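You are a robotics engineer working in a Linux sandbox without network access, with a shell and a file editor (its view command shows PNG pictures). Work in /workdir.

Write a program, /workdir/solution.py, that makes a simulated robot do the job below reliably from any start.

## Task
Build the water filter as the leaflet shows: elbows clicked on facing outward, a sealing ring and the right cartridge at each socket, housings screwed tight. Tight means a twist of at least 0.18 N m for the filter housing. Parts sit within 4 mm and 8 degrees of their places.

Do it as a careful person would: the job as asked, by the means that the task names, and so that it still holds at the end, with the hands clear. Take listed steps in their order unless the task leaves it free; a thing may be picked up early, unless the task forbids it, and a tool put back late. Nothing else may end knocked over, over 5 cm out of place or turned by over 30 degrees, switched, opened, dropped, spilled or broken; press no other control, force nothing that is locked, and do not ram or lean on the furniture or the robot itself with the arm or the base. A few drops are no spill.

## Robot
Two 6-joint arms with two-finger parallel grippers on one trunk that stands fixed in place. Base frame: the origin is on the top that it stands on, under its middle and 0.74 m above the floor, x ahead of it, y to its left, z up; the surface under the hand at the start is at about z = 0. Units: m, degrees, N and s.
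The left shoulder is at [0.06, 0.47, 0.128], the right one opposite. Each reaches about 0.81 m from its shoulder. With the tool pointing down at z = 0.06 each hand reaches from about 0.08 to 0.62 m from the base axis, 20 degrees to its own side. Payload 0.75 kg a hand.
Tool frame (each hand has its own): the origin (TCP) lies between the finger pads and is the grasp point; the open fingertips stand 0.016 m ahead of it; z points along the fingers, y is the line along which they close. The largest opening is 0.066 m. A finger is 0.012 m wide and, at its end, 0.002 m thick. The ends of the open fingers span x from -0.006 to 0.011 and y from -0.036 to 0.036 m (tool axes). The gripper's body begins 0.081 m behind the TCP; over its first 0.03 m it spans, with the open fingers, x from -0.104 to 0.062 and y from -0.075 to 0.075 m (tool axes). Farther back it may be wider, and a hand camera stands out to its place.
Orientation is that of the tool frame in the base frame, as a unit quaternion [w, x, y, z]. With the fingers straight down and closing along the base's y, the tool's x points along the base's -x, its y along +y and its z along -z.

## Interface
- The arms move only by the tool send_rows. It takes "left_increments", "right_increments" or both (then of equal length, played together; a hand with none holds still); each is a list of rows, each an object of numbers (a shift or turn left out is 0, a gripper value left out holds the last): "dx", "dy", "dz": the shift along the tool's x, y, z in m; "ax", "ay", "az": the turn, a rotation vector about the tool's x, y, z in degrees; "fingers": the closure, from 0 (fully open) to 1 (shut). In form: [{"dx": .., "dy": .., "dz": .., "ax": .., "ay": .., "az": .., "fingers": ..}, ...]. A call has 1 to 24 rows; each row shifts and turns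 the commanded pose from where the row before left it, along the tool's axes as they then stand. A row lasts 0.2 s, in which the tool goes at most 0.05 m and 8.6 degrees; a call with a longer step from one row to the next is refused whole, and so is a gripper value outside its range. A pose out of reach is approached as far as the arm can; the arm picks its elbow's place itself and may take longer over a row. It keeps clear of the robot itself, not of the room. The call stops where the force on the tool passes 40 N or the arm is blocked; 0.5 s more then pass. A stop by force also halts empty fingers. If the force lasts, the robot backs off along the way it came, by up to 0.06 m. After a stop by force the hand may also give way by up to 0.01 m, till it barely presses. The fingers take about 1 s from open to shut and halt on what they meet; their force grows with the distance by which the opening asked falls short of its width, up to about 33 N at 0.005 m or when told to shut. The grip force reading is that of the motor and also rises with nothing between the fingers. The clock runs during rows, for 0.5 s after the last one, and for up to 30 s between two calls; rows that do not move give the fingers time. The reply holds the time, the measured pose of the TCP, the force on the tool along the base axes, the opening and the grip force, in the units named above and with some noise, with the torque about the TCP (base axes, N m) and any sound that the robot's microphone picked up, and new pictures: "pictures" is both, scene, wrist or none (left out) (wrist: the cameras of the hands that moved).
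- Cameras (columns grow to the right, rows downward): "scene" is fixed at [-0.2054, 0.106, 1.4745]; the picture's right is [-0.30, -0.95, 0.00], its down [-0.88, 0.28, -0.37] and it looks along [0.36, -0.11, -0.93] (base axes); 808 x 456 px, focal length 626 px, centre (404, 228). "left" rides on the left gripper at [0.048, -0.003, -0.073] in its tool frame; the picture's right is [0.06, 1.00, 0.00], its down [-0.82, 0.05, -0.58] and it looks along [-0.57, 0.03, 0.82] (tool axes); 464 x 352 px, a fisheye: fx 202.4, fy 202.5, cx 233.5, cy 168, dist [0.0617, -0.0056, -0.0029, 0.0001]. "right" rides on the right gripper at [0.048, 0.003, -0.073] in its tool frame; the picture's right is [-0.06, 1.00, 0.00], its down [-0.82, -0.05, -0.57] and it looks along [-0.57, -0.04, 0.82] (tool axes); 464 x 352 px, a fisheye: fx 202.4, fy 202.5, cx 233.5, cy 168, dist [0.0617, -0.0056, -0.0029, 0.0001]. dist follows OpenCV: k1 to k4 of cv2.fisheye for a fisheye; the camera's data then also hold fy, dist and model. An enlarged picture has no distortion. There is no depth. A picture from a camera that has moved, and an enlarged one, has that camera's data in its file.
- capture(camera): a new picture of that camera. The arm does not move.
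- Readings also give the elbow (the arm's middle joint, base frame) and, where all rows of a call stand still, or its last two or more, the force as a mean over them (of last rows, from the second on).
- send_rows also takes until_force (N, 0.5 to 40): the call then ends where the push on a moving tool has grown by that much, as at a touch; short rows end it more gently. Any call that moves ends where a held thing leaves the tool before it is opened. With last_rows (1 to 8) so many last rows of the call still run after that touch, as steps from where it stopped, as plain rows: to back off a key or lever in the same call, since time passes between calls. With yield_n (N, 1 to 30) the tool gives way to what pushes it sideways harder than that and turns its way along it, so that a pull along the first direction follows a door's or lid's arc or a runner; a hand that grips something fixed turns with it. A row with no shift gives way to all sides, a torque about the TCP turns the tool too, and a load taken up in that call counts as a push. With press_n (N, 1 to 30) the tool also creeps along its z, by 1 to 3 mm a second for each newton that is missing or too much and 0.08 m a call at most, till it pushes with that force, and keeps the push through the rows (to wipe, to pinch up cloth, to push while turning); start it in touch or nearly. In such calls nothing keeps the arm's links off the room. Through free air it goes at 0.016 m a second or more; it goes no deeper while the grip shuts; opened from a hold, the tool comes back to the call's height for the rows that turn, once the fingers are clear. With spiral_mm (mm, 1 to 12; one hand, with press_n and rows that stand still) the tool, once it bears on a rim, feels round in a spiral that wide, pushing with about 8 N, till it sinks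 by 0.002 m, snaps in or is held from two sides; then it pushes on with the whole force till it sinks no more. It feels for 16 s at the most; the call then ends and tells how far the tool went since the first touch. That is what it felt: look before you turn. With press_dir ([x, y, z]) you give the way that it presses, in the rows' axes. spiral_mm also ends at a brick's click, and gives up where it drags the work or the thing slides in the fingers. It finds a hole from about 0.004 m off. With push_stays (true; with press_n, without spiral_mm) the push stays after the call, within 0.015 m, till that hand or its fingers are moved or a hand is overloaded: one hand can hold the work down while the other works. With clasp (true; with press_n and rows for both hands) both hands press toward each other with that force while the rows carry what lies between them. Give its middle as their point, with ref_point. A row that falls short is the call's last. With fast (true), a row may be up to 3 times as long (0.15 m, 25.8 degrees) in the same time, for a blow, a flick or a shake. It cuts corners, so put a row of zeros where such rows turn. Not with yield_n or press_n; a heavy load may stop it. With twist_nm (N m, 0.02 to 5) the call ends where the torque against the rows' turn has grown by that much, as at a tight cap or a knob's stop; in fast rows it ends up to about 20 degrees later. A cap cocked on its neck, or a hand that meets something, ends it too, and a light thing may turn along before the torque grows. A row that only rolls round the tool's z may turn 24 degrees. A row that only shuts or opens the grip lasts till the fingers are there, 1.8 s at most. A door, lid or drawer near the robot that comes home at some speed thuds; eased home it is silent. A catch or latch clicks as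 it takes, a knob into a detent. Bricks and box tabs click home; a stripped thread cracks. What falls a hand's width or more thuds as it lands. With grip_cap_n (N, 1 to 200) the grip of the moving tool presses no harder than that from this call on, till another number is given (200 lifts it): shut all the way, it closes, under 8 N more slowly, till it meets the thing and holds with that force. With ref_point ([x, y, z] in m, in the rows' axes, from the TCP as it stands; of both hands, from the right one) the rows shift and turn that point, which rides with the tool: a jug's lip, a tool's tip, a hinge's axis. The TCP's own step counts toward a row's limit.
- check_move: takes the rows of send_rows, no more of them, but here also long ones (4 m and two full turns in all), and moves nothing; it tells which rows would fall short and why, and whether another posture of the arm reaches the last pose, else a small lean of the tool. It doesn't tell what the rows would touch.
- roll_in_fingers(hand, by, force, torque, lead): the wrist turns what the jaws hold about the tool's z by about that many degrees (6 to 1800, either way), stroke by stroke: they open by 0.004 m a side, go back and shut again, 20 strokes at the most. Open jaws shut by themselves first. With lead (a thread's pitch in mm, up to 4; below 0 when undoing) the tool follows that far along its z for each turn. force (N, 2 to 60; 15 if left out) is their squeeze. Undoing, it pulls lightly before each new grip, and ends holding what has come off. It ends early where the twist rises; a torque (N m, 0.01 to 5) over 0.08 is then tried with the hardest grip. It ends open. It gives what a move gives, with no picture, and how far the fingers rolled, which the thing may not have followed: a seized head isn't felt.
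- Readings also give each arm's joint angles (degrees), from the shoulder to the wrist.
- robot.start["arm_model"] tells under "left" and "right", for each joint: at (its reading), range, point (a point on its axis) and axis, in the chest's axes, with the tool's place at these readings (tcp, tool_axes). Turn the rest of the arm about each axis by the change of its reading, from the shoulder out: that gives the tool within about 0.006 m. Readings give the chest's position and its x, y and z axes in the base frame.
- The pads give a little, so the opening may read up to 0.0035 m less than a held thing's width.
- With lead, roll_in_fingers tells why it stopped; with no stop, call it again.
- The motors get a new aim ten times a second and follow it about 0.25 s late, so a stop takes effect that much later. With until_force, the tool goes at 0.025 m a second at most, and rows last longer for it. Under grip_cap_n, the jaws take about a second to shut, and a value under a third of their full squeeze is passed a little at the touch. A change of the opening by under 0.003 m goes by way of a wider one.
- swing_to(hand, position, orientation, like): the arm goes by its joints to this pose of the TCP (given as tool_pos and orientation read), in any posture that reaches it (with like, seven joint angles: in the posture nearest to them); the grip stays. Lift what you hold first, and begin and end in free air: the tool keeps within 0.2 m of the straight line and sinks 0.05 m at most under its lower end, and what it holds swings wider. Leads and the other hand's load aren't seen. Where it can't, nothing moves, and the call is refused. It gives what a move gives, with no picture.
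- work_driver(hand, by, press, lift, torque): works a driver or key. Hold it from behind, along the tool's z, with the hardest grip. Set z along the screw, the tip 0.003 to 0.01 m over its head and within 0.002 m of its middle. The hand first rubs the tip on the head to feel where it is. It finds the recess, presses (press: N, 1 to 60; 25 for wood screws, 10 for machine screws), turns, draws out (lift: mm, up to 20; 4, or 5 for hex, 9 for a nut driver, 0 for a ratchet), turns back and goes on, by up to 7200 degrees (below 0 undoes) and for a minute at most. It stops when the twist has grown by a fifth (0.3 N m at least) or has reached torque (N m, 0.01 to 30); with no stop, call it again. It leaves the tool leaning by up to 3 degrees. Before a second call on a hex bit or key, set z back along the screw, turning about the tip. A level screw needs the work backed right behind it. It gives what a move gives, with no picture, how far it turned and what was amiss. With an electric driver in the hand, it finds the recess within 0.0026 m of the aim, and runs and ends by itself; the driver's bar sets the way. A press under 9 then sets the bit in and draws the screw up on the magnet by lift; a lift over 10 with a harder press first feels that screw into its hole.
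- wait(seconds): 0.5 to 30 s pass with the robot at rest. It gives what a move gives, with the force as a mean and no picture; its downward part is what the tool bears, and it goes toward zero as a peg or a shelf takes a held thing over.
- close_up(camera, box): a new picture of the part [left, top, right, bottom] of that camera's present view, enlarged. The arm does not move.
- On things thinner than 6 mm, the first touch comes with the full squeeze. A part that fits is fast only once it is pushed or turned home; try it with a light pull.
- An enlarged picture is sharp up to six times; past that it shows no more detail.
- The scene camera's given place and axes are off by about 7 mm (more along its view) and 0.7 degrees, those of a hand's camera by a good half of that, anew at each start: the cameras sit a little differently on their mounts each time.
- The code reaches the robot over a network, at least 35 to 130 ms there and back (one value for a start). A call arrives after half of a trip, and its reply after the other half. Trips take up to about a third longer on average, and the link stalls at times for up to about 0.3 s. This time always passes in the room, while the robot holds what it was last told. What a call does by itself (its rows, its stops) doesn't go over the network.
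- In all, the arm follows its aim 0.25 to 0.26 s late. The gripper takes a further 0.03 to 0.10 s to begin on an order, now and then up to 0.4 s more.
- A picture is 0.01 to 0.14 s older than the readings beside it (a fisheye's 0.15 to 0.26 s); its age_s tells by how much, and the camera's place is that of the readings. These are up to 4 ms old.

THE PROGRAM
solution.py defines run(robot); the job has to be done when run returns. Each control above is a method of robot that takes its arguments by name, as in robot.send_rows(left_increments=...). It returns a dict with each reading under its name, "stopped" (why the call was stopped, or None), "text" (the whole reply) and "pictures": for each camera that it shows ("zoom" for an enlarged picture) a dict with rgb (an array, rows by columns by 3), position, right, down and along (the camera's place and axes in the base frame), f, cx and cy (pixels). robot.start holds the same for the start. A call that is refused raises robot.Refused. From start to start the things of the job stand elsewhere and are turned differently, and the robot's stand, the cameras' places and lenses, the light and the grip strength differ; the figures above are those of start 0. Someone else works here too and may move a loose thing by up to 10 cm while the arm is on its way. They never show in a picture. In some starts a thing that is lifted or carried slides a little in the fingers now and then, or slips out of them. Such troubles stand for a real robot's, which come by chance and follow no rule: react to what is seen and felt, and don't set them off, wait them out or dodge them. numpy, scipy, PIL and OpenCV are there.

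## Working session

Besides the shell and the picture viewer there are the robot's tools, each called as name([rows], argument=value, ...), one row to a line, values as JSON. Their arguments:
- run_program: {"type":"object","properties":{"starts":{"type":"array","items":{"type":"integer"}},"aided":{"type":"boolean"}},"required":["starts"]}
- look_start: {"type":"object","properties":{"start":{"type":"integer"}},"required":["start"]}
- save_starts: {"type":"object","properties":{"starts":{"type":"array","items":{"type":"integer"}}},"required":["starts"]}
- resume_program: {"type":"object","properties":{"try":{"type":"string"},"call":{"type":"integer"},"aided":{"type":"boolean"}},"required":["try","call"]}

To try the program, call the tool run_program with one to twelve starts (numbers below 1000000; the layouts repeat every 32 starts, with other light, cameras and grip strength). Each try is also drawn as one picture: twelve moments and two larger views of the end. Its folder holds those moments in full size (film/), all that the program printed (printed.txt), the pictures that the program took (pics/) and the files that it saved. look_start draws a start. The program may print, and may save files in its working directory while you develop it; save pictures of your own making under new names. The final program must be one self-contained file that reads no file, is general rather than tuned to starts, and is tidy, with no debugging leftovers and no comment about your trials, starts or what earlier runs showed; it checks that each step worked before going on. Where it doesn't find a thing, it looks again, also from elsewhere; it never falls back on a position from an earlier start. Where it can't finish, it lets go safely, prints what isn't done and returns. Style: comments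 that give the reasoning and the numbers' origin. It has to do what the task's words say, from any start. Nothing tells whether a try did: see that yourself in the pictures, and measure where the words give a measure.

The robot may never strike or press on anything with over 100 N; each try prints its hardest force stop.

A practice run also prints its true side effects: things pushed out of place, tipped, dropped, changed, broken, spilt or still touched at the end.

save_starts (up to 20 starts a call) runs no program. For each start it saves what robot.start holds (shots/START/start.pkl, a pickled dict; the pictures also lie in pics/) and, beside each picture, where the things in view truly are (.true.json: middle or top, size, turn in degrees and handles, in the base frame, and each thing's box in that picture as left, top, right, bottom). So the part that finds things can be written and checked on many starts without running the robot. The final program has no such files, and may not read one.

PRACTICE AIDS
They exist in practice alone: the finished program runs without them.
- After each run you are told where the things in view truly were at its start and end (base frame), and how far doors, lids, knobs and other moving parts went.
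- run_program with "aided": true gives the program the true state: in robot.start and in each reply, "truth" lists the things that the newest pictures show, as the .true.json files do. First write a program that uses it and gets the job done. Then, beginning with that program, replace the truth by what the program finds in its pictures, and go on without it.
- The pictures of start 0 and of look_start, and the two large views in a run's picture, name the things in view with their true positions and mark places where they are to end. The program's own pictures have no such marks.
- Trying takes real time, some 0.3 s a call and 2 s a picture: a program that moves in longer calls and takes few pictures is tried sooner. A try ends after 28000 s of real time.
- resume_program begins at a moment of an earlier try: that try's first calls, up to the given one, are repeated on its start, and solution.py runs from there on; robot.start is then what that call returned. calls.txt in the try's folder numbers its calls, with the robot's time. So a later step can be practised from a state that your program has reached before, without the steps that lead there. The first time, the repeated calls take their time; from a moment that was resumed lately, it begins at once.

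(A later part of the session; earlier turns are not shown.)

```bash
cd /workdir; cat src/30_shapes.py src/40_arm.py
```

```text
# ---------------------------------------------------------------------------
# Shapes. Sizes were measured in enlarged pictures of the parts and the hand.
# A part's own frame has its origin in the middle of its foot, and z up.
# ---------------------------------------------------------------------------

# The base: x runs from IN to OUT, and the labels lie on the -y side.
SLAB, SLAB_FEET = np.array([0.27, 0.13, 0.030]), 0.002
SOCKETS = [np.array([x, 0.0204]) for x in (-0.087, 0.0, 0.087)]
SOCKET_TOP, SOCKET_RADIUS, SOCKET_BORE, SPIGOT_TOP = 0.049, 0.023, 0.018, 0.054
STEMS = [np.array([x, -0.0462]) for x in (-0.109, 0.109)]
STEM_TOP, STEM_RADIUS = 0.045, 0.0043
LABEL_Y, LABEL_HALF = -0.0203, (0.0283, 0.0061)

BOARD = np.array([0.25, 0.25, 0.012])
# On one board two ribs carry the rings: their top, how far off the middle they run, and their half extent.
RIB_TOP, RIBS_OUT, RIBS_HALF = 0.020, 0.07, (0.017, 0.119)

# The leaflet leans back from its lower edge, which is its frame's x axis.
LEAFLET_HALF_WIDTH, LEAFLET_TOP = 0.21, np.array([0.0, 0.146, 0.265])

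OPEN = 0.066
# The middle of the fingers' gripping faces lies this far along the tool's x, their tips along its z.
PAD_X, TIP = 0.003, 0.0165


def rounded_slab(size, underside=0.0, r=0.002):
    x, y, z = size / [2, 2, 1]
    cuts = ((0, r, r), (r, 0, r), (r, r, 0), (0.3 * r, r, 0.3 * r), (r, 0.3 * r, 0.3 * r))
    return np.vstack([box((a - x, x - a), (b - y, y - b), (underside + c, z - c)) for a, b, c in cuts])


SLAB_SOLID, BOARD_SOLID = rounded_slab(SLAB, SLAB_FEET), rounded_slab(BOARD)
SOCKET_SOLIDS = [lathe((SOCKET_RADIUS, SLAB[2]), (SOCKET_RADIUS, SOCKET_TOP), centre=c, n=16) for c in SOCKETS]


def base_outline(eye):
    edges = Edges(eye)
    for centre in SOCKETS:
        edges.silhouette(circle(SOCKET_BORE, SOCKET_TOP, centre), DARK_INSIDE, 0.003)
        x, (half_x, half_y) = centre[0], LABEL_HALF
        label = box((x - half_x, x + half_x), (LABEL_Y - half_y, LABEL_Y + half_y), (SLAB[2],))
        edges.silhouette(label, DARK_INSIDE, 0.003 if x >= 0 else 0.005, SOCKET_SOLIDS)
    edges.silhouette(SLAB_SOLID, PALE_ON_WOOD, 0.006, SOCKET_SOLIDS)
    return edges


def board_outline(eye):
    edges = Edges(eye)
    edges.silhouette(BOARD_SOLID, PALE_ON_WOOD, 0.008)
    return edges


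LEAFLET_SHEET = np.array([[x, 0, 0] + k * LEAFLET_TOP for x in (-LEAFLET_HALF_WIDTH, LEAFLET_HALF_WIDTH)
                          for k in (0, 1)])


def leaflet_outline(eye):
    edges = Edges(eye)
    edges.silhouette(LEAFLET_SHEET, PALE_ON_WOOD, 0.008)
    return edges


def finger(width, side):
    """The tapering front part of a finger, in the tool frame."""
    y = side * (width / 2 + np.array([0.0, 0.0013, 0.0032, 0.0227]))
    return np.vstack([box((-0.0009, 0.0084), y[:2], (TIP,)), box((-0.0162, 0.0194), y[2:], (-0.035,))])


def finger_root(width, side):
    y = side * (width / 2 + np.array([0.002, 0.029]))
    return box((-0.026, 0.028), y, (-0.033, -0.07))


def fingers_outline(width):
    def outline(eye):
        edges = Edges(eye)
        for side in (1, -1):
            edges.silhouette(finger(width, side), DARK_INSIDE, 0.001, where=lambda p: p[:, 2] > -0.018)
        return edges
    return outline


def gripper_solids(width):
    """What a hand's camera sees of that hand."""
    rail = box((-0.04, 0.02), (-0.076, 0.076), (-0.07, -0.1))
    return [part(width, side) for part in (finger, finger_root) for side in (1, -1)] + [rail]


def leaning(azimuth, lean, roll=0.0):
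    """Tool axes that lean from straight down toward the azimuth, and are then rolled.

    Without roll the fingers close level, and the camera is on the side away from the azimuth."""
    return rz(azimuth) @ ry(-lean) @ np.diag([-1.0, 1, -1]) @ rz(roll)


def grip(point, azimuth, lean, reach):
    """The tool's pose in a part's frame, with the fingertips reaching that far past the point."""
    axes = leaning(azimuth, lean)
    return pose(point - axes @ [PAD_X, 0, TIP - reach], axes)


SPINS = np.array([pose(axes=rz(degrees)) for degrees in range(0, 360, 15)])
LEVELS = (0.0, BOARD[2], SLAB[2])


class Part:
    """A thing to be fitted. pose is None until it has been found."""

    kind = ""
    radius = height = 0.0
    opening = OPEN
    # The turns that leave it looking the same: about its axis, and end over end.
    spins, is_reversible = SPINS, False
    # (how it is tipped, the levels it may rest on, the headings to try) for each way of lying.
    attitudes = []
    # In wide pictures of the table, what it must show of its outline and colour to count as found.
    # Each lies between what the true part and what the best look-alike get.
    least_support, least_colour = 0.65, 0.0
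    # How it may be laid down on its side.
    lying = [ry(90)]
    # Fitting it: the height of its foot when seated; how far above that it meets its guide, and
    # clears all below it; from how high above the seat it is let go; and the push (N) that seats it.
    level, entry, clears, drop, push = SLAB[2], 0.0, 0.0, 0.0, 0

    def __init__(self, name, colour):
        self.name, self.colour = name, colour
        self.pose = None
        # Its pose on the base, once it has been fitted there.
        self.seat = None

    @property
    def centroid(self):
        return Z * self.height / 2

    @property
    def middle(self):
        return apply(self.pose, self.centroid)

    @property
    def tilt(self):
        return angle(self.pose[:3, 2], Z)

    def likenesses(self, T):
        """The poses that look the same as T."""
        ends = [T, T @ pose((0, 0, self.height), rx(180))] if self.is_reversible else [T]
        return np.vstack([end @ self.spins for end in ends])

    def solids(self):
        """Corner points of its convex pieces."""
        return [lathe((self.radius, 0), (self.radius, self.height))]

    def cylinders(self):
        """(pose of the middle, radius, half length) of the pieces to keep clear of."""
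        return [(pose((0, 0, self.height / 2)), self.radius, self.height / 2)]

    def opaque(self):
        """The cylinders that hide what is behind them."""
        return self.cylinders()

    def skin(self):
        """Points on the surface, to test it against other things."""
        return np.vstack([apply(T, circle(r, z, n=10)) for T, r, half in self.cylinders()
                          for z in np.linspace(-half, half, 2 + int(half / 0.012))])

    def core(self):
        """Points well inside, which show the part's colour from every side."""
        return np.vstack([apply(T, circle(0.45 * r, z, n=4)) for T, r, half in self.cylinders()
                          for z in np.linspace(0.005 - half, half - 0.005, 2 + int(half / 0.012))])

    def sketch(self, eye):
        """The edges that stay put when it is seen from various sides above."""
        return self.outline(eye)

    def resting(self, axes, level=0.0):
        """The pose with these axes that lies on the level, its middle over the origin."""
        middle, lowest = axes @ self.centroid, (np.vstack(self.solids()) @ axes[2]).min()
        return pose((-middle[0], -middle[1], level - lowest), axes)

    def rests(self):
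        """The ways it may lie about: on the table, a board or the base, or leaning on an edge of one."""
        return [self.resting(rz(yaw) @ tipped, level) for tipped, levels, yaws in self.attitudes
                for level in levels for yaw in yaws]


class Elbow(Part):
    """Its spout points along x."""

    kind = "elbow"
    radius, height, opening = 0.0095, 0.0315, 0.05
    spins, least_support, least_colour = SPINS[:1], 0.48, 0.72
    attitudes = [(rx(roll), LEVELS, range(0, 360, 20)) for roll in (0, 90, 180, 270)]
    lying = [rx(90), rx(270)]
    # The click takes 8 to 10 N.
    entry = clears = STEM_TOP - SLAB[2]
    push = 13
    SPOUT = pose((0, 0, 0.0225), ry(90))
    SPOUT_RADIUS, SPOUT_BORE, SPOUT_END, COLLET_RADIUS, COLLET_END = 0.0072, 0.0034, 0.0213, 0.0063, 0.0242
    BODY = lathe((0.0088, 0), (radius, 0.001), (radius, 0.027), (0.0091, 0.0287), (0.0082, 0.0302), (0.0067, 0.0312),
                 (0.005, height))
    ARM = apply(SPOUT, lathe((SPOUT_RADIUS, 0), (SPOUT_RADIUS, SPOUT_END - 0.0007), (0.0065, SPOUT_END)))
    COLLET = apply(SPOUT, lathe((COLLET_RADIUS, SPOUT_END), (COLLET_RADIUS, COLLET_END)))
    centroid = np.array([0.0035, 0, 0.017])

    def solids(self):
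        return [self.BODY, self.ARM, self.COLLET]

    def cylinders(self):
        half = self.COLLET_END / 2
        return super().cylinders() + [(self.SPOUT @ pose((0, 0, half)), self.SPOUT_RADIUS, half)]

    def grips(self):
        """Across the body, askew by no more than the fingers clear the spout; or from spout to back."""
        leans = range(-180, 180, 10)
        middle = self.SPOUT[:3, 3] + X * (self.COLLET_END - self.radius) / 2
        return ([grip((0, 0, 0.021), side + askew, lean, 0.007)
                 for side in (0, 180) for askew in (-12, 0, 12) for lean in leans]
                + [grip(middle, side, lean, 0.006) for side in (90, -90) for lean in leans])

    def outline(self, eye):
        edges = Edges(eye)
        kind = BLUE_INSIDE if self.colour == "blue" else GREEN_INSIDE
        towards = unit(eye - self.SPOUT[:3, 3])
        collet_in_front = [self.COLLET] if towards[0] > 0.2 else []
        edges.silhouette(self.BODY, kind, 0.001, [self.ARM] + collet_in_front)
        edges.silhouette(self.ARM, kind, 0.001, [self.BODY] + collet_in_front)
        edges.silhouette(self.COLLET, ANY, 0.001, [] if collet_in_front else [self.BODY, self.ARM])
        if towards[0] > 0.4:
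            edges.silhouette(apply(self.SPOUT, circle(self.SPOUT_BORE, self.COLLET_END)), DARK_INSIDE, 0.001)
        if towards[2] < -0.5:
            edges.silhouette(circle(STEM_RADIUS), DARK_INSIDE, 0.001)
        return edges


class Ring(Part):
    kind = "ring"
    radius, height, is_reversible = 0.0285, 0.005, True
    attitudes = [(ry(0), LEVELS + (RIB_TOP, SOCKET_TOP), [0]), (ry(15), LEVELS, range(0, 360, 45)),
                 (ry(30), LEVELS, range(0, 360, 45))]
    lying = []
    # The fingertips reach below the ring, and would meet the slab before it does.
    entry = clears = SOCKET_TOP - SLAB[2]
    drop = 0.004
    BORE, BEVEL = 0.0235, 0.001
    OUTSIDE = lathe((radius - BEVEL, 0), (radius, BEVEL), (radius, height - BEVEL), (radius - BEVEL, height))
    INSIDE = circle(BORE + BEVEL), circle(BORE, BEVEL), circle(BORE, height - BEVEL), circle(BORE + BEVEL, height)

    def opaque(self):
        return []

    def core(self):
        return circle((self.radius + self.BORE) / 2, self.height / 2, n=16)

    def grips(self):
        return [grip((0, 0, self.height / 2), 0, lean, 0.005) for lean in range(-30, 41, 10)]

    def outline(self, eye):
        edges = Edges(eye)
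        edges.silhouette(self.OUTSIDE, RED_INSIDE, 0.002)
        # The hole is what shows through all of the inner edges.
        for edge in self.INSIDE:
            others = [other for other in self.INSIDE if other is not edge]
            edges.silhouette(edge, -RED_INSIDE, 0.002, where=lambda p: np.all([covered(p, o, eye) for o in others], 0))
        return edges


class Cartridge(Part):
    kind = "cartridge"
    radius, height, opening, is_reversible = 0.0157, 0.105, 0.055, True
    attitudes = [(ry(0), LEVELS, [0]), (ry(90), LEVELS, range(0, 180, 8)), (ry(82), [0], range(0, 360, 8)),
                 (ry(72), [0], range(0, 360, 8))]
    entry = clears = SPIGOT_TOP - SLAB[2]
    push = 4
    BORE = 0.0057

    def __init__(self, name, colour):
        super().__init__(name, colour)
        self.least_support, self.least_colour = (0.75, 0.0) if colour == "white" else (0.6, 0.35)

    def grips(self):
        return [grip((0, 0, self.height - 0.018), 0, lean, 0.011) for lean in range(-90, 91, 10)]

    def outline(self, eye):
        edges = Edges(eye)
        kind = {"blue": BLUE_INSIDE, "black": DARK_INSIDE, "white": ANY}[self.colour]
        edges.silhouette(self.solids()[0], kind, 0.002)
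        for z, outward in ((0, -1), (self.height, 1)):
            if outward * (eye[2] - z) > 0.02:
                edges.silhouette(circle(self.BORE, z, n=24), DARK_INSIDE, 0.0015)
        return edges


class Housing(Part):
    """A clear tube between an open collar at the foot and a closed cap on top."""

    kind = "housing"
    radius, height = 0.0278, 0.125
    attitudes = ([(ry(tilt), LEVELS + (0.04, SOCKET_TOP), [0]) for tilt in (0, 180)]
                 + [(ry(90), LEVELS[:2], range(0, 360, 8))]
                 + [(ry(tilt), [0], range(0, 360, 8)) for tilt in (76, 84, 96, 104)])
    # It rests on the thread until it is turned, and has to pass over the cartridge.
    level, push = 0.043, 5
    entry, clears = SOCKET_TOP - level, SLAB[2] + Cartridge.height - level
    BORE, TUBE_RADIUS, COLLAR_TOP, CAP_FOOT, CAP_RADIUS = 0.0237, 0.026, 0.0145, 0.1065, 0.0274
    COLLAR = lathe((radius, 0), (radius, COLLAR_TOP))
    CAP = lathe((CAP_RADIUS, CAP_FOOT), (CAP_RADIUS, height - 0.003), (CAP_RADIUS - 0.003, height))

    def opaque(self):
        return [(pose((0, 0, (low + high) / 2)), self.radius, (high - low) / 2)
                for low, high in ((0, self.COLLAR_TOP), (self.CAP_FOOT, self.height))]

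    def core(self):
        return circle(0.016, (self.CAP_FOOT + self.height) / 2, n=8)

    def grips(self):
        return [grip((0, 0, 0.11), 0, lean, 0.012) for lean in range(-90, 91, 10)]

    def sketch(self, eye):
        """Lying, it shows best by the tops of its two white bands and the sides of its tube."""
        if abs(unit(eye)[2]) > 0.7:
            return self.outline(eye)
        edges, up = Edges(eye), unit(eye * [1, 1, 0])
        for z in (0, self.COLLAR_TOP, self.CAP_FOOT, self.height - 0.001):
            edges.silhouette(circle(self.radius, z), ANY, 0.006, where=lambda p: p @ up > 0.6 * self.radius)
        for side in (1, -1):
            points = side * self.TUBE_RADIUS * cross(up, Z) + np.linspace(0.03, 0.09, 6)[:, None] * Z
            edges.add(points, np.tile(Z, (6, 1)), ANY)
        return edges

    def outline(self, eye):
        edges = Edges(eye)
        cap_is_nearer = eye[2] > self.height / 2
        edges.silhouette(self.CAP, ANY, 0.003, [] if cap_is_nearer else [self.COLLAR])
        edges.silhouette(self.COLLAR, ANY, 0.003, [self.CAP] if cap_is_nearer else [])
        if eye[2] > self.COLLAR_TOP + 0.01:
            edges.silhouette(circle(self.BORE, self.COLLAR_TOP), ANY, 0.003, [self.CAP])
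            edges.silhouette(circle(self.radius, self.COLLAR_TOP), ANY, 0.003, [self.CAP],
                             where=lambda p: unit(p[:, :2]) @ unit(eye[:2]) > 0.5)
        elif eye[2] < -0.01:
            edges.silhouette(circle(self.BORE, 0), ANY, 0.003)
        return edges
# ---------------------------------------------------------------------------
# The arms: kinematics, the error of their readings, and moving them.
# ---------------------------------------------------------------------------

SIDES = ("left", "right")
< truncated lines 346-386 >
...(..., 4, 4)."""
    R = tool[..., :3, :3]
    wrist = tool[..., :3, 3] - HAND * R[..., 2] - shoulder
    out = np.hypot(wrist[..., 0], wrist[..., 1])
    upper, crank = np.linalg.norm(UPPER_ARM), math.atan2(UPPER_ARM[0], UPPER_ARM[2])
    bend = np.arccos(np.clip((out ** 2 + wrist[..., 2] ** 2 - upper ** 2 - FOREARM ** 2) / (2 * upper * FOREARM), -1, 1))
    lean = np.arctan2(out, wrist[..., 2]) - np.arctan2(FOREARM * np.sin(bend), upper + FOREARM * np.cos(bend))
    first = np.degrees([np.arctan2(wrist[..., 1], wrist[..., 0]), lean - crank, bend + crank])
    M = np.swapaxes(spins(2, first[0]) @ spins(1, first[1] + first[2]), -1, -2) @ R
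    last = np.degrees([np.arctan2(M[..., 1, 2], M[..., 0, 2]), np.arccos(np.clip(M[..., 2, 2], -1, 1)),
                       np.arctan2(M[..., 2, 1], -M[..., 2, 0])])
    return np.moveaxis(np.concatenate([first, last]), 0, -1)


def in_range(q):
    return np.all((q >= LOWEST) & (q <= HIGHEST), -1)


def quaternion_pose(position, wxyz):
    return pose(position, Rotation.from_quat(np.roll(wxyz, -1)).as_matrix())


class Arm:
    """One arm. Its poses are the true ones, as far as the calibration knows them."""

    # The readings' error: each joint's offset (degrees), each joint's sag (degrees for
    # each N m of weight it bears), the camera's place on its mount (m, rad) and a shift
    # of the whole arm (m). These are their standard deviations before any picture.
    OFFSET, SAG, MOUNT, SHIFT = slice(0, 6), slice(6, 12), slice(12, 18), slice(18, 21)
    ERROR_SPREAD = np.r_[1, 1, 1.5, 2.5, 2.5, 4, 0.01, 0.15, 0.4, 1, 1, 1, [0.004] * 3, [0.006] * 3, [0.0015] * 3]

    def __init__(self, link, side):
        self.link, self.side = link, side
        start = link.reply
        self.shoulder = np.add(start["chest position"], start["arm_model"][side]["point"][1])
        self.nominal_mount = inv(self.read_pose) @ View(start["pictures"][side]).read_pose
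        self.calibration = None
        self.heading = np.zeros(6)
        self.holding = None
        self.in_hand = None

    def frozen(self):
        """The arm as it reads now. Its poses still gain from what the calibration learns later."""
        arm = copy.copy(self)
        arm.link = copy.copy(self.link)
        return arm

    @property
    def error(self):
        return self.calibration.state[self.calibration.span[self.side]]

    def reading(self, name):
        return np.array(self.link.reply[f"{self.side}_{name}"])

    @property
    def read_pose(self):
        return quaternion_pose(self.reading("tool_pos"), self.reading("orientation"))

    @property
    def read_joints(self):
        return np.delete(self.reading("joint angles"), 2) * JOINT_SIGNS[self.side]

    @property
    def width(self):
        return float(self.reading("grip_width"))

    def weight_on(self, q):
        """The torque of gravity on each joint. Rough masses do, since the sag's size is fitted."""
        elbow, wrist, tool, axes = links(q, self.shoulder)
        masses = ((0.8, 1, (self.shoulder + elbow) / 2), (0.7, 2, (elbow + wrist) / 2),
                  (0.8, 5, apply(tool, [-0.01, 0, -0.11])))
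        pivots = np.array([self.shoulder, self.shoulder, elbow, wrist, wrist, wrist])
        return sum((np.arange(6) <= last) * (np.cross(at - pivots, -9.81 * mass * Z) * axes).sum(1)
                   for mass, last, at in masses)

    def joint_error(self, q, error):
        return error[self.OFFSET] + error[self.SAG] * self.weight_on(q)

    def tool_under(self, error):
        q = self.read_joints
        read, true = links(np.array([q, q + self.joint_error(q, error)]), self.shoulder)[2]
        return shifted(true @ inv(read) @ self.read_pose, error[self.SHIFT])

    def mount_under(self, error):
        return nudge(self.nominal_mount, error[self.MOUNT])

    @property
    def tool(self):
        return self.tool_under(self.error)

    @property
    def camera(self):
        return self.tool @ self.mount_under(self.error)

    @property
    def origin(self):
        return self.shoulder + self.error[self.SHIFT]

    def joints_for(self, tool):
        return joints_for(np.asarray(tool), self.origin)

    @property
    def joints(self):
        """The true joint angles now."""
        q = self.read_joints
        q = q + self.joint_error(q, self.error)
        finer = self.joints_for(self.tool)
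        return finer if np.abs(finer - q).max() < 3 else q

    def send(self, rows, **options):
        return self.link.call("send_rows", **{f"{self.side}_increments": rows}, **options)

    def rows_along(self, path):
        """Rows that take the tool through these joint angles, leading each joint by its stiction."""
        aims, turned_at = [], self.joints
        for q in [turned_at, *path]:
            moves = np.abs(q - turned_at) > 0.08
            self.heading = np.where(moves, np.sign(q - turned_at), self.heading)
            turned_at = np.where(moves, q, turned_at)
            lead = self.heading * (STICTION + STICTION_BY_LOAD * np.abs(self.weight_on(q)))
            aims.append(q + lead - self.joint_error(q, self.error))
        tools, rows = links(np.array(aims), self.shoulder)[2], []
        for a, b in zip(tools, tools[1:]):
            step = difference(a, b)
            parts = int(max(np.linalg.norm(step[:3]) / 0.049, np.linalg.norm(step[3:]) / 0.148)) + 1
            for k in range(parts):
                shift = Rotation.from_rotvec(-step[3:] * k / parts).apply(step[:3]) / parts
                values = np.r_[shift, np.degrees(step[3:]) / parts]
                rows.append(dict(zip(("dx", "dy", "dz", "ax", "ay", "az"), values.tolist())))
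        return rows

    def paced(self, corners, speed):
        """Joint angles, one set for each row, along straight joint paths with a gentle start and end."""
        corners = np.vstack([self.joints, corners])
        fine = np.vstack([corners[:1]] + [np.linspace(a, b, 2 + int(np.abs(b - a).max()))[1:]
                                          for a, b in zip(corners, corners[1:])])
        tools = links(fine, self.origin)[2]
        way = np.linalg.norm(np.diff(tools[:, :3, 3], axis=0), axis=1)
        swing = np.linalg.norm(np.diff(tools[:, :3, :3], axis=0), axis=(1, 2)) / math.sqrt(2)
        # A row lasts 0.2 s and may turn the tool 8.6 degrees (0.15 rad).
        cost = np.r_[0, np.cumsum(np.maximum(way / (0.2 * speed), swing / 0.13) + 1e-9)]
        n = int(cost[-1] + min(2, 3 * cost[-1])) + 1
        pace = np.minimum(1, np.minimum(np.arange(1, n + 1), np.arange(n, 0, -1)) / 3)
        at = np.cumsum(pace) / pace.sum() * cost[-1]
        return np.array([np.interp(at, cost, column) for column in fine.T]).T

    def follow(self, corners, speed=0.2, **options):
        """Moves through the joint angles; tells why the robot stopped short, if it did."""
        rows = self.rows_along(self.paced(corners, speed)) + [{}]
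        for first in range(0, len(rows), 24):
            stopped = self.send(rows[first:first + 24], **options)["stopped"]
            if stopped:
                return stopped
        return None

    def line_to(self, tool):
        """Joint angles along the straight line to a tool pose."""
        start = self.tool
        step = difference(start, tool)
        n = 1 + int(max(np.linalg.norm(step[:3]) / 0.005, np.linalg.norm(step[3:]) / 0.05))
        path = np.vstack([self.joints, self.joints_for([nudge(start, step * k / n) for k in range(1, n + 1)])])
        path = np.unwrap(path, period=360, axis=0)
        if np.abs(np.diff(path, axis=0)).max() > 25:
            raise Trouble("the arm cannot go straight there")
        return path[1:]

    def glide(self, tool, speed=0.1, **options):
        return self.follow(self.line_to(tool), speed, **options)

    def settle(self, tool, point=(0, 0, 0), across=0.001, height=0.002, degrees=1.0, tries=5):
        """Corrects until a point of the tool is where it would be in that pose."""
        for attempt in range(tries + 1):
            miss = apply(self.tool, point) - apply(tool, point)
            if np.hypot(*miss[:2]) < across and abs(miss[2]) < height and gap(self.tool, tool)[1] < degrees:
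                return True
            if attempt < tries:
                self.glide(tool)
        return False

    def press(self, newtons, rows, **options):
        """Pushes straight down for so many rows."""
        down = -self.read_pose[2, :3]
        return self.send([{}] * rows, press_n=newtons, press_dir=down.tolist(), **options)

    def set_opening(self, width, force=200):
        self.send([{"fingers": float(np.clip(1 - width / OPEN, 0, 1))}, {}], grip_cap_n=force)

    def view(self, picture):
        view = View(picture, self.camera)
        view.hide([apply(self.tool, solid) for solid in gripper_solids(self.width)], int(view.focal[0] / 80))
        return view

    def picture(self):
        return self.link.robot.capture(camera=self.side)["pictures"][self.side]

    def look(self):
        return self.view(self.picture())

    def look_closely(self, points, margin):
        """An enlarged picture that takes in the points and a margin (m) round them."""
        wide = self.link.lenses[self.side]
        wide.pose = self.camera
        points = np.atleast_2d(points)
        pixels = np.clip(wide.pixels(points), 0, wide.size)
        border = margin * wide.focal[0] / np.linalg.norm(points - wide.eye, axis=1).min()
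        low = np.clip(pixels.min(0) - border, 0, wide.size - 24)
        high = np.clip(pixels.max(0) + border, low + 24, wide.size)
        reply = self.link.robot.close_up(camera=self.side, box=np.r_[low, high].astype(int).tolist())
        return self.view(reply["pictures"]["zoom"])


class Link:
    """The robot and its newest readings."""

    def __init__(self, robot):
        self.robot, self.reply = robot, robot.start
        self.lenses = {side: View(robot.start["pictures"][side]) for side in SIDES}

    def call(self, name, **arguments):
        reply = getattr(self.robot, name)(**arguments)
        self.reply = {**self.reply, **reply}
        return reply


class Landmark:
    """A big thing that stands flat on the table. Its x, y and heading belong to the calibration's state."""

    def __init__(self, calibration, first, outline):
        self.calibration, self.span, self.outline = calibration, slice(first, first + 3), outline
        self.found = False

    def pose_under(self, state):
        x, y, yaw = state[self.span]
        return pose((x, y, 0), rz(yaw))

    @property
    def pose(self):
        return self.pose_under(self.calibration.state)

    def loosen(self, shift, degrees):
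        self.calibration.covariance[self.span, self.span] += np.diag([shift, shift, degrees]) ** 2

    def guess(self, T, shift, degrees):
        """Forgets where it was."""
        self.calibration.state[self.span] = T[0, 3], T[1, 3], heading(T[:3, 0])
        self.calibration.covariance[self.span] = self.calibration.covariance[:, self.span] = 0
        self.loosen(shift, degrees)


class Calibration:
    """A Kalman filter for the errors of both arms and the places of the base and the two boards."""

    # What the error model leaves over, at the tool.
    UNEXPLAINED = spread(0.0008, 0.25)

    def __init__(self, arms):
        n = len(Arm.ERROR_SPREAD)
        self.state = np.zeros(9 + 2 * n)
        self.covariance = np.diag(np.r_[np.ones(9), Arm.ERROR_SPREAD, Arm.ERROR_SPREAD] ** 2)
        self.base = Landmark(self, 0, base_outline)
        self.boards = [Landmark(self, first, board_outline) for first in (3, 6)]
        self.span = {arm.side: slice(9 + k * n, 9 + (k + 1) * n) for k, arm in enumerate(arms)}
        for arm in arms:
            arm.calibration = self

    def slopes(self, predict):
        here = predict(self.state)
        return np.array([difference(here, predict(self.state + step)) for step in 1e-4 * np.eye(len(self.state))]).T / 1e-4

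    def learn(self, predict, seen, noise):
        """Takes in one pose that a camera saw; refuses it if it lies over five deviations off."""
        slopes, miss = self.slopes(predict), difference(predict(self.state), seen)
        weight = np.linalg.inv(slopes @ self.covariance @ slopes.T + noise)
        if miss @ weight @ miss > 45:
            return False
        gain = self.covariance @ slopes.T @ weight
        self.state = self.state + gain @ miss
        self.covariance = self.covariance - gain @ slopes @ self.covariance
        self.covariance = (self.covariance + self.covariance.T) / 2
        return True

    def in_camera(self, arm, landmark):
        """The landmark's pose in the arm's camera, as a function of the state."""
        cameras = {}

        def predict(state):
            error = state[self.span[arm.side]]
            if error.tobytes() not in cameras:
                cameras[error.tobytes()] = inv(arm.tool_under(error) @ arm.mount_under(error))
            return cameras[error.tobytes()] @ landmark.pose_under(state)
        return predict

    def sight(self, arm, view, landmark):
        """The landmark's pose as this view shows it, or None. The filter learns from it."""
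        predict, expected = self.in_camera(arm, landmark), landmark.pose
        slopes, unexplained = self.slopes(predict), spread_about(expected, self.UNEXPLAINED, arm.tool)
        covariance = slopes @ self.covariance @ slopes.T + unexplained
        loose = 4 * covariance + spread(0.002, 0.5)
        for start in (expected, None):
            start = search(view, landmark.outline, expected, loose) if start is None else start
            found = fit([view], landmark.outline, start, 4 * loose, expected)
            if found.support > 0.8 and found.count > 50:
                local = fit([view], landmark.outline, found.pose, covariance, expected, reaches=(2, 2))
                if self.learn(predict, inv(view.pose) @ found.pose, np.linalg.inv(found.information + np.eye(6)) + unexplained):
                    # The same pose relative to the camera, whose own pose has just been corrected.
                    return arm.camera @ inv(view.pose) @ local.pose
        return None

    def learn_mount(self, arm, picture):
        """Finds the camera's place on the hand from the open, empty fingers in its picture."""
        def tool_in_camera(state):
            return inv(arm.mount_under(state[self.span[arm.side]]))

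        view, outline = View(picture, arm.camera), fingers_outline(arm.width)
        # Only the step from the nearly black fingers counts, not steps among lighter things.
        view.log = np.minimum(view.log, np.float32(math.log(120)))
        loose = spread_about(arm.tool, spread(0.004, 0.4), view.pose)
        found = fit([view], outline, search(view, outline, arm.tool, loose), 4 * loose, arm.tool)
        if found.support < 0.9:
            return False
        noise = np.linalg.inv(found.information + np.eye(6)) + spread(0.0002, 0.1)
        return self.learn(tool_in_camera, inv(view.pose) @ found.pose, noise)
```

```bash
cd /workdir; sed -n 1,50p src/40_arm.py; cat src/50_room.py src/60_find.py
```

```text
# ---------------------------------------------------------------------------
# The arms: kinematics, the error of their readings, and moving them.
# ---------------------------------------------------------------------------

SIDES = ("left", "right")
# Link sizes and joint ranges are those of robot.start["arm_model"]. The six moving
# joints are counted the same way in both arms: the left arm reads three of them negated.
UPPER_ARM, FOREARM, HAND = np.array([0.06, 0.0, 0.3]), 0.3, 0.2
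JOINT_SIGNS = {"left": np.array([-1, 1, 1, -1, 1, -1]), "right": np.ones(6)}
JOINT_AXES = (2, 1, 1, 2, 1, 2)
# Kept inside the ranges by what the readings may be off, and clear of the two
# singular postures: the straight elbow (11 degrees) and the straight wrist (0).
LOWEST = np.array([-120.0, -80, 23, -140, 14, -168])
HIGHEST = np.array([120.0, 66, 165, 140, 121, 168])
# A joint sticks until its aim is ahead of it by these degrees, and these more for each N m
# that it bears: nine tenths of what small steps to and fro measure, so as not to overshoot.
STICTION, STICTION_BY_LOAD = np.array([0.16, 0.22, 0.28, 0.14, 0.21, 0.12]), np.array([0, 0.08, 0, 0, 0, 0])


class Trouble(Exception):
    """A step did not work out."""


def spins(axis, degrees):
    c, s = np.cos(np.radians(degrees)), np.sin(np.radians(degrees))
    R = np.zeros(np.shape(degrees) + (3, 3))
    i, j = (axis + 1) % 3, (axis + 2) % 3
    R[..., axis, axis], R[..., i, i], R[..., j, j], R[..., j, i], R[..., i, j] = 1, c, c, s, -s
    return R


def links(q, shoulder):
    """Elbow, wrist, tool pose and joint axes for joint angles (..., 6)."""
    R, frames = np.eye(3), []
    for k, axis in enumerate(JOINT_AXES):
        R = R @ spins(axis, q[..., k])
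        frames.append(R)
    elbow = shoulder + frames[1] @ UPPER_ARM
    wrist = elbow + FOREARM * frames[2][..., 2]
    tool = np.zeros(q.shape[:-1] + (4, 4))
    tool[..., :3, :3], tool[..., :3, 3], tool[..., 3, 3] = R, wrist + HAND * R[..., 2], 1
    return elbow, wrist, tool, np.stack([F[..., axis] for F, axis in zip(frames, JOINT_AXES)], -2)


def joints_for(tool, shoulder):
    """Joint angles, elbow up and wrist bent down, for tool poses (..., 4, 4)."""
    R = tool[..., :3, :3]
    wrist = tool[..., :3, 3] - HAND * R[..., 2] - shoulder
    out = np.hypot(wrist[..., 0], wrist[..., 1])
    upper, crank = np.linalg.norm(UPPER_ARM), math.atan2(UPPER_ARM[0], UPPER_ARM[2])
# ---------------------------------------------------------------------------
# What is in the way, and paths round it.
# ---------------------------------------------------------------------------

# The table top that the robot is bolted to; walls rise from its far and right edges.
TABLE_X, TABLE_Y = (-0.05, 0.74), (-0.645, 0.55)
# No part is taller than a housing on a board or on its socket.
TALLEST = 0.17
# Kept from all things on the way: the soft arm cuts corners by about half of it.
MARGIN = 0.02


def grid(x, y, z):
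    return box(*(np.linspace(*axis) for axis in (x, y, z)))


def balls(points, radius):
    return np.c_[points, np.broadcast_to(radius, len(points))]


# The hand behind its fingers as balls (x, y, z, radius) in the tool frame, each with some
# 6 mm to spare: the rail, the fisheye, the bracket opposite it, and the wrist.
HAND_BALLS = np.vstack([
    balls(grid((-0.024, 0.012, 3), (-0.064, 0.064, 8), (-0.09, -0.09, 1)), 0.021),
    balls(grid((0.03, 0.051, 2), (0, 0, 1), (-0.079, -0.079, 1)), 0.02),
    balls(grid((-0.098, -0.098, 1), (-0.014, 0.014, 3), (-0.11, -0.098, 2)), 0.021),
    balls(grid((-0.075, -0.05, 2), (-0.012, 0.012, 2), (-0.118, -0.118, 1)), 0.025),
    balls(grid((-0.005, -0.005, 1), (0, 0, 1), (-0.2, -0.125, 4)), 0.046)])


def hand_balls(width):
    """The whole hand; the fingers have next to nothing to spare at their tips, more farther back."""
    rows = []
    for z, x_low, x_high, inner, outer, radius in (
            (0.0155, 0.0, 0.0075, 0.001, 0.001, 0.001), (0.008, -0.002, 0.009, 0.0015, 0.003, 0.0015),
            (0.0, -0.004, 0.01, 0.0025, 0.006, 0.0025), (-0.01, -0.006, 0.011, 0.004, 0.009, 0.004),
            (-0.022, -0.01, 0.014, 0.006, 0.014, 0.006), (-0.04, -0.02, 0.021, 0.009, 0.022, 0.009),
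            (-0.06, -0.016, 0.018, 0.013, 0.02, 0.012)):
        y = width / 2 + np.array([inner, outer])
        rows.append(balls(box(np.linspace(x_low, x_high, 3), np.r_[y, -y], (z,)), radius))
    return np.vstack(rows + [HAND_BALLS])


class Block:
    """A box, or with one half size less a cylinder about z, centred on its pose."""

    def __init__(self, T, *half):
        self.into, self.centre, self.half = inv(T), T[:3, 3], np.array(half)
        self.reach = np.linalg.norm(half)

    def distance(self, points):
        p = apply(self.into, points)
        if len(self.half) == 2:
            p = np.stack([np.hypot(p[..., 0], p[..., 1]), p[..., 2]], -1)
        beyond = np.abs(p) - self.half
        return np.linalg.norm(np.maximum(beyond, 0), axis=-1) + np.minimum(beyond.max(-1), 0)


def rod(a, b, radius):
    return Block(pose((a + b) / 2, frame(b - a)), radius, np.linalg.norm(b - a) / 2 + radius / 2)


def blocks_at(T, cylinders):
    return [Block(T @ middle, radius, half) for middle, radius, half in cylinders]


def base_blocks(T):
    blocks = [Block(T @ pose((0, 0, SLAB[2] / 2)), *SLAB / 2)]
    blocks += [Block(T @ pose((*c, SOCKET_TOP / 2)), SOCKET_RADIUS, SOCKET_TOP / 2) for c in SOCKETS]
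    return blocks + [Block(T @ pose((*c, STEM_TOP / 2)), STEM_RADIUS, STEM_TOP / 2) for c in STEMS]


def leaflet_block(T):
    lean = frame(LEAFLET_TOP)
    middle = LEAFLET_TOP / 2 + 0.045 * lean[:, 1]
    return Block(T @ pose(middle, lean), LEAFLET_HALF_WIDTH + 0.005, 0.05, np.linalg.norm(LEAFLET_TOP) / 2 + 0.005)


def segment_distance(points, a, b):
    along = b - a
    share = np.clip(((points - a) * along).sum(-1, keepdims=True) / (along * along).sum(-1, keepdims=True), 0, 1)
    return np.linalg.norm(points - a - share * along, axis=-1)


class Space:
    """The room as one arm meets it, with its fingers at a given opening and perhaps a load."""

    def __init__(self, arm, blocks, width, load=None):
        self.arm, self.blocks = arm, blocks
        self.balls = hand_balls(width)
        if load is not None:
            self.balls = np.vstack([self.balls, balls(load, 0.002)])

    def clearance(self, q):
        """Least gap to anything, for each set of joint angles (n, 6); -1 outside the joints' ranges."""
        q = np.atleast_2d(q)
        result, valid = np.full(len(q), -1.0), np.flatnonzero(in_range(q))
        for first in range(0, len(valid), 200):
            some = valid[first:first + 200]
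            result[some] = self._clearance(q[some])
        return result

    def _clearance(self, q):
        shoulder = self.arm.origin
        elbow, wrist, tool, _ = links(q, shoulder)
        hand = np.einsum("nij,kj->nki", tool[:, :3, :3], self.balls[:, :3]) + tool[:, None, :3, 3]
        limb = elbow[:, None] + np.linspace(0, 1, 7)[:, None] * (wrist - elbow)[:, None]
        points = np.concatenate([hand, limb], 1)
        radii = np.r_[self.balls[:, 3], 0.075, 0.07, 0.05, 0.05, 0.05, 0.05, 0.05]
        walls = np.minimum(TABLE_X[1] - points[..., 0], points[..., 1] - TABLE_Y[0])
        least = (np.minimum(points[..., 2], walls - 0.01) - radii).min(1)
        for block in self.blocks:
            near = np.linalg.norm(points - block.centre, axis=-1) - radii < block.reach + 0.04
            which, ball = np.nonzero(near)
            np.minimum.at(least, which, block.distance(points[near]) - radii[ball])
        # The hand against its own arm; the balls next to the wrist belong there.
        far = np.linalg.norm(self.balls[:, :3] + HAND * Z, axis=1) > 0.085
        for a, b, radius in ((shoulder, elbow[:, None], 0.05), (elbow[:, None], wrist[:, None], 0.026),
                             (shoulder * [1, 1, 0], shoulder * [1, 1, 0.3], 0.11)):
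            own = segment_distance(hand[:, far], a, b) - radius - self.balls[far, 3]
            least = np.minimum(least, own.min(1) + 0.01)
        return np.minimum(least, 0.04)

    def clearance_at(self, tools):
        return self.clearance(self.arm.joints_for(tools))

    def passable(self, a, b):
        """Whether the straight joint path keeps the margin, bar what its two ends themselves lack."""
        path = np.linspace(a, b, 2 + int(np.abs(b - a).max() / 1.5))
        gaps = self._clearance(path)
        way = np.r_[0, np.cumsum(np.linalg.norm(np.diff(links(path, self.arm.origin)[2][:, :3, 3], axis=0), axis=1))]
        needed = np.minimum(MARGIN, np.minimum(gaps[0] + 0.15 * way, gaps[-1] + 0.15 * (way[-1] - way)) - 0.002)
        return bool(np.all(gaps >= needed))

    def ways_out(self, q):
        """Free postures with the hand raised or drawn back from this one."""
        tool = links(q, self.arm.origin)[2]
        inward = unit((self.arm.origin - tool[:3, 3]) * [1, 1, 0])
        moves = [up * Z + back * inward for up in (0.03, 0.07, 0.12, 0.18, 0.25) for back in (0, 0.05, 0.12)]
        raised = self.arm.joints_for([shifted(tool, move) for move in moves] + [backed(tool, 0.04), backed(tool, 0.09)])
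        # Tipping the whole arm back at the shoulder raises the hand in any posture.
        tipped = [q - [0, a, b, 0, -c, 0] for a, b, c in ((12, 0, 6), (25, 0, 15), (35, -10, 20), (25, 20, 35))]
        options = np.vstack([raised, np.clip(tipped, LOWEST, HIGHEST)])
        return options[(self.clearance(options) > MARGIN) & (np.abs(options - q).max(1) < 100)]

    def route(self, goal):
        """Corners of the shortest free joint path to the goal, by way of raised postures where need be."""
        ends = np.array([self.arm.joints, goal])
        high = np.array([[share * ends[0, 0] + (1 - share) * ends[1, 0], shoulder, 75, 0, wrist, end[5]]
                         for share in (0, 0.5, 1) for shoulder, wrist in ((-30, 115), (-10, 80)) for end in ends])
        stops = np.vstack([ends, self.ways_out(ends[0]), self.ways_out(ends[1]), high[self.clearance(high) > MARGIN]])
        # Joints count by how far they move the hand; each corner costs a little as well.
        lengths = np.linalg.norm((stops[:, None] - stops) * [1, 1, 0.7, 0.3, 0.4, 0.2], axis=-1) + 3
        checked = set()
        while True:
            path = shortest_path(lengths)
            if path is None:
                raise Trouble(f"the {self.arm.side} arm finds no free path")
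            for leg in zip(path, path[1:]):
                if leg not in checked and not self.passable(*stops[list(leg)]):
                    lengths[leg] = np.inf
                    break
                checked.add(leg)
            else:
                return stops[path[1:]]


def shortest_path(lengths):
    """The stops of the shortest way from stop 0 to stop 1, or None."""
    _, before = dijkstra(lengths, indices=0, return_predecessors=True)
    path = [1]
    while before[path[0]] >= 0:
        path.insert(0, int(before[path[0]]))
    return path if path[0] == 0 else None
# ---------------------------------------------------------------------------
# Finding things anywhere on the table.
# ---------------------------------------------------------------------------

COLOURS = ("red", "green", "blue", "black", "white")


def ramp(values, low, high):
    return np.clip((values - low) / (high - low), 0, 1)


def colour_shares(log, usual):
    """How much each pixel has of each of the COLOURS, against the picture's usual colour.

    Against that, rings read about 0.7 in red, elbows 0.4 in green or 0.9 in blue, and carbon 1.3 darker."""
    r, g, b = np.moveaxis(log - usual, -1, 0)
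    red, green, blue = ramp(r - g, 0.2, 0.45), ramp(g - (r + b) / 2, 0.12, 0.3), ramp(b - r, 0.4, 0.65)
    plain = 1 - np.maximum(red, np.maximum(green, blue))
    light = (r + g + b) / 3
    return np.stack([red, green, blue, plain * ramp(-light, 0.75, 1.1), plain * ramp(light, -0.3, 0.1)], -1)


class Evidence:
    """What some views together show at each point over the table: level edges and colours.

    Each view is spread along its rays. What truly is at a point adds up over the views, and the rest blurs."""

    STEP, TOP = 0.004, 0.144

    def __init__(self, views):
        self.origin = np.array([TABLE_X[0], TABLE_Y[0], 0.0])
        nx, ny, nz = np.ceil((np.array([TABLE_X[1], TABLE_Y[1], self.TOP]) - self.origin) / self.STEP).astype(int)
        sums = np.zeros((nz, nx, ny, 3 + len(COLOURS)), np.float32)
        for view in views:
            plan, corner, cell = self.plan(view)
            for k in range(nz):
                # A higher level shows the same rays, drawn together toward the camera.
                scale = view.eye[2] / (view.eye[2] - k * self.STEP)
                x, y = (view.eye[:2] + scale * (self.origin - view.eye)[:2] - corner) / cell
                size = scale * self.STEP / cell
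                sums[k] += cv2.warpAffine(plan, np.array([[size, 0, y], [0, size, x]]), (ny, nx),
                                          flags=cv2.INTER_LINEAR | cv2.WARP_INVERSE_MAP)
        # A point that only one view shows, and that at a slant, counts for little.
        self.channels = np.ascontiguousarray(np.moveaxis(sums[..., 1:] / (sums[..., :1] + 0.4), -1, 0))

    @staticmethod
    def plan(view, cell=0.002):
        """The view laid flat on the table: weight, then edge direction and colours times that weight."""
        span = np.arange(-1.5 * view.eye[2], 1.5 * view.eye[2], cell)
        places = np.stack(np.meshgrid(view.eye[0] + span, view.eye[1] + span, [0.0], indexing="ij"), -1)[:, :, 0]
        pixels = view.pixels(places)
        shown = cv2.erode(view.shows(pixels).astype(np.uint8), np.ones((5, 5)))
        weight = shown * ramp(-unit(places - view.eye)[..., 2], 0.55, 0.9)
        log = view.sample(view.blurred(0.7), pixels)
        along_x, along_y = np.gradient(cv2.GaussianBlur(log, (0, 0), 1.3), axis=(0, 1))
        # Squaring the gradient as a complex number makes a step count the same whichever side is lighter.
        edge = ((along_x + 1j * along_y) ** 2).mean(-1)
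        edge /= np.abs(edge) + 0.015 ** 2
        usual = np.median(log[weight > 0.5], 0)
        layers = np.dstack([np.ones_like(weight), edge.real, edge.imag, colour_shares(log, usual)])
        return (layers * weight[..., None]).astype(np.float32), places[0, 0, :2], cell

    def clear(self, blocks, margin=0.005):
        """Forgets what shows at things that are already known."""
        for block in blocks:
            reach = block.reach + margin
            low = np.maximum((block.centre - reach - self.origin) / self.STEP, 0).astype(int)
            high = np.maximum((block.centre + reach - self.origin) / self.STEP + 2, 0).astype(int)
            part = self.channels[:, low[2]:high[2], low[0]:high[0], low[1]:high[1]]
            cells = np.moveaxis(np.indices(part.shape[1:])[[1, 2, 0]], 0, -1) + low
            part[:, block.distance(self.origin + self.STEP * cells) < margin] = 0

    def summed(self, channel, points, weights):
        """For each place on the table, the weighted mean of a channel at these points from there."""
        _, nx, ny = self.channels[channel].shape
        # In the flattened volume a step in space is one fixed step, which makes this quick.
        flat, total = self.channels[channel].ravel(), np.zeros(nx * ny, np.float32)
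        for first, weight in zip(np.rint(points / self.STEP).astype(int) @ [ny, 1, nx * ny], weights):
            if 0 <= first <= len(flat) - len(total):
                total = cv2.scaleAdd(flat[first:first + len(total)], float(weight), total, total)
        return total.reshape(nx, ny) / len(points)

    def score(self, shape, T, colour, core):
        """How well each place on the table suits a shape that rests there as in T."""
        points, directions, _ = shape(apply(inv(T), 0.6 * Z)).arrays()
        pick = np.linspace(0, len(points) - 1, min(len(points), 60)).astype(int)
        points, directions = apply(T, points[pick]), directions[pick] @ T[:3, :3].T
        across = -(directions[:, 0] + 1j * directions[:, 1]) ** 2
        edges = self.summed(0, points, across.real) + self.summed(1, points, across.imag)
        if colour is None:
            return edges
        share = self.summed(2 + COLOURS.index(colour), apply(T, core), np.ones(len(core)))
        # Sheen on the table looks white too, so that white things are told mainly by their edges.
        return edges * ramp(share, 0, 0.4) if colour == "white" else share * (0.5 + edges)

    def proposals(self, shape, rests, places, poses, colour=None, core=None):
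        """For each of the likeliest places, its likeliest poses."""
        scores = np.array([self.score(shape, T, colour, core) for T in rests])
        best, result = scores.max(0), []
        peaks = np.argwhere((best >= cv2.dilate(best, np.ones((9, 9)))) & (best > max(0.1, 0.2 * best.max())))
        for peak in peaks[np.argsort(-best[tuple(peaks.T)])[:places]]:
            low = np.maximum(peak - 4, 0)
            window = scores[:, low[0]:peak[0] + 5, low[1]:peak[1] + 5]
            result.append([])
            for k in np.argsort(-window.max((1, 2)))[:poses]:
                cell = low + np.unravel_index(window[k].argmax(), window[k].shape)
                result[-1].append(shifted(rests[k], self.origin + self.STEP * np.r_[cell, 0]))
        return result


def headings(*degrees):
    return [pose(axes=rz(yaw)) for yaw in range(*degrees)]


def showing(views, point, count):
    """The nearest views that show a point."""
    views = [view for view in views if view.shows(view.pixels(point[None]))[0] and not view.screened(point[None])[0]]
    return sorted(views, key=lambda view: np.linalg.norm(view.eye - point))[:count]


def part_spread(part, shift, degrees):
    """Covariance of a part's pose about its middle; a round part is kept from spinning."""
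    spin = degrees if len(part.spins) == 1 else 0.01
    return spread_about(np.eye(4), spread(shift, (degrees, degrees, spin)), pose(part.centroid))


def colour_match(views, part, T):
    """How much the part's core would show its colour in these views."""
    shares = []
    for view in views:
        pixels = view.pixels(apply(T, part.core()))
        usual = np.median(view.log[view.free][::20], 0)
        shares += list(colour_shares(view.sample(view.log, pixels), usual)[view.shows(pixels), COLOURS.index(part.colour)])
    return np.mean(shares) if shares else 0.0


def agreement(views, shape, T):
    """The support for a pose when each view may be off by what the calibration leaves over."""
    fits = [fit([view], shape, T, spread(0.0015, 0.7), reaches=(3, 2)) for view in views]
    return sum(each.count for each in fits) / max(sum(each.visible for each in fits), 1)


def best_fit(views, part, starts, reaches=(4, 3)):
    """The best fit of a part to several views, from any of these starting poses."""
    loose = part_spread(part, 0.005, 10)
    rough = sorted((fit(views, part.outline, T, loose, reaches=reaches) for T in starts), key=lambda each: -each.support)
    fits = [fit(views, part.outline, each.pose, loose, reaches=(3, 2, 2)) for each in rough[:5]
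            if each.support > rough[0].support - 0.12]
    for each in fits:
        each.support = agreement(views, part.outline, each.pose)
    return max(fits, key=lambda each: each.support)


def sought(evidence, views, part, count):
    """The poses of up to so many parts like this one."""
    is_white, fits = part.colour == "white", []
    for starts in evidence.proposals(part.sketch, part.rests(), 14 if is_white else 3 + count, 4, part.colour, part.core()):
        near = showing(views, apply(starts[0], part.centroid), 5)
        if len(near) < 2:
            continue
        found = best_fit(near, part, starts)
        if found.support > part.least_support and colour_match(near, part, found.pose) > part.least_colour:
            fits.append(found)
        if sum(each.support > part.least_support + 0.15 for each in apart(fits, part)) >= count:
            break
    return [each.pose for each in apart(fits, part)[:count]]


def apart(fits, part):
    """The fits, best first, without those that share their place with a better one."""
    kept = []
    for found in sorted(fits, key=lambda each: -each.support):
        core = apply(found.pose, np.vstack([part.core(), part.centroid]))
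        if all(block.distance(core).min() > 0 for other in kept for block in blocks_at(other.pose, part.cylinders())):
            kept.append(found)
    return kept
```

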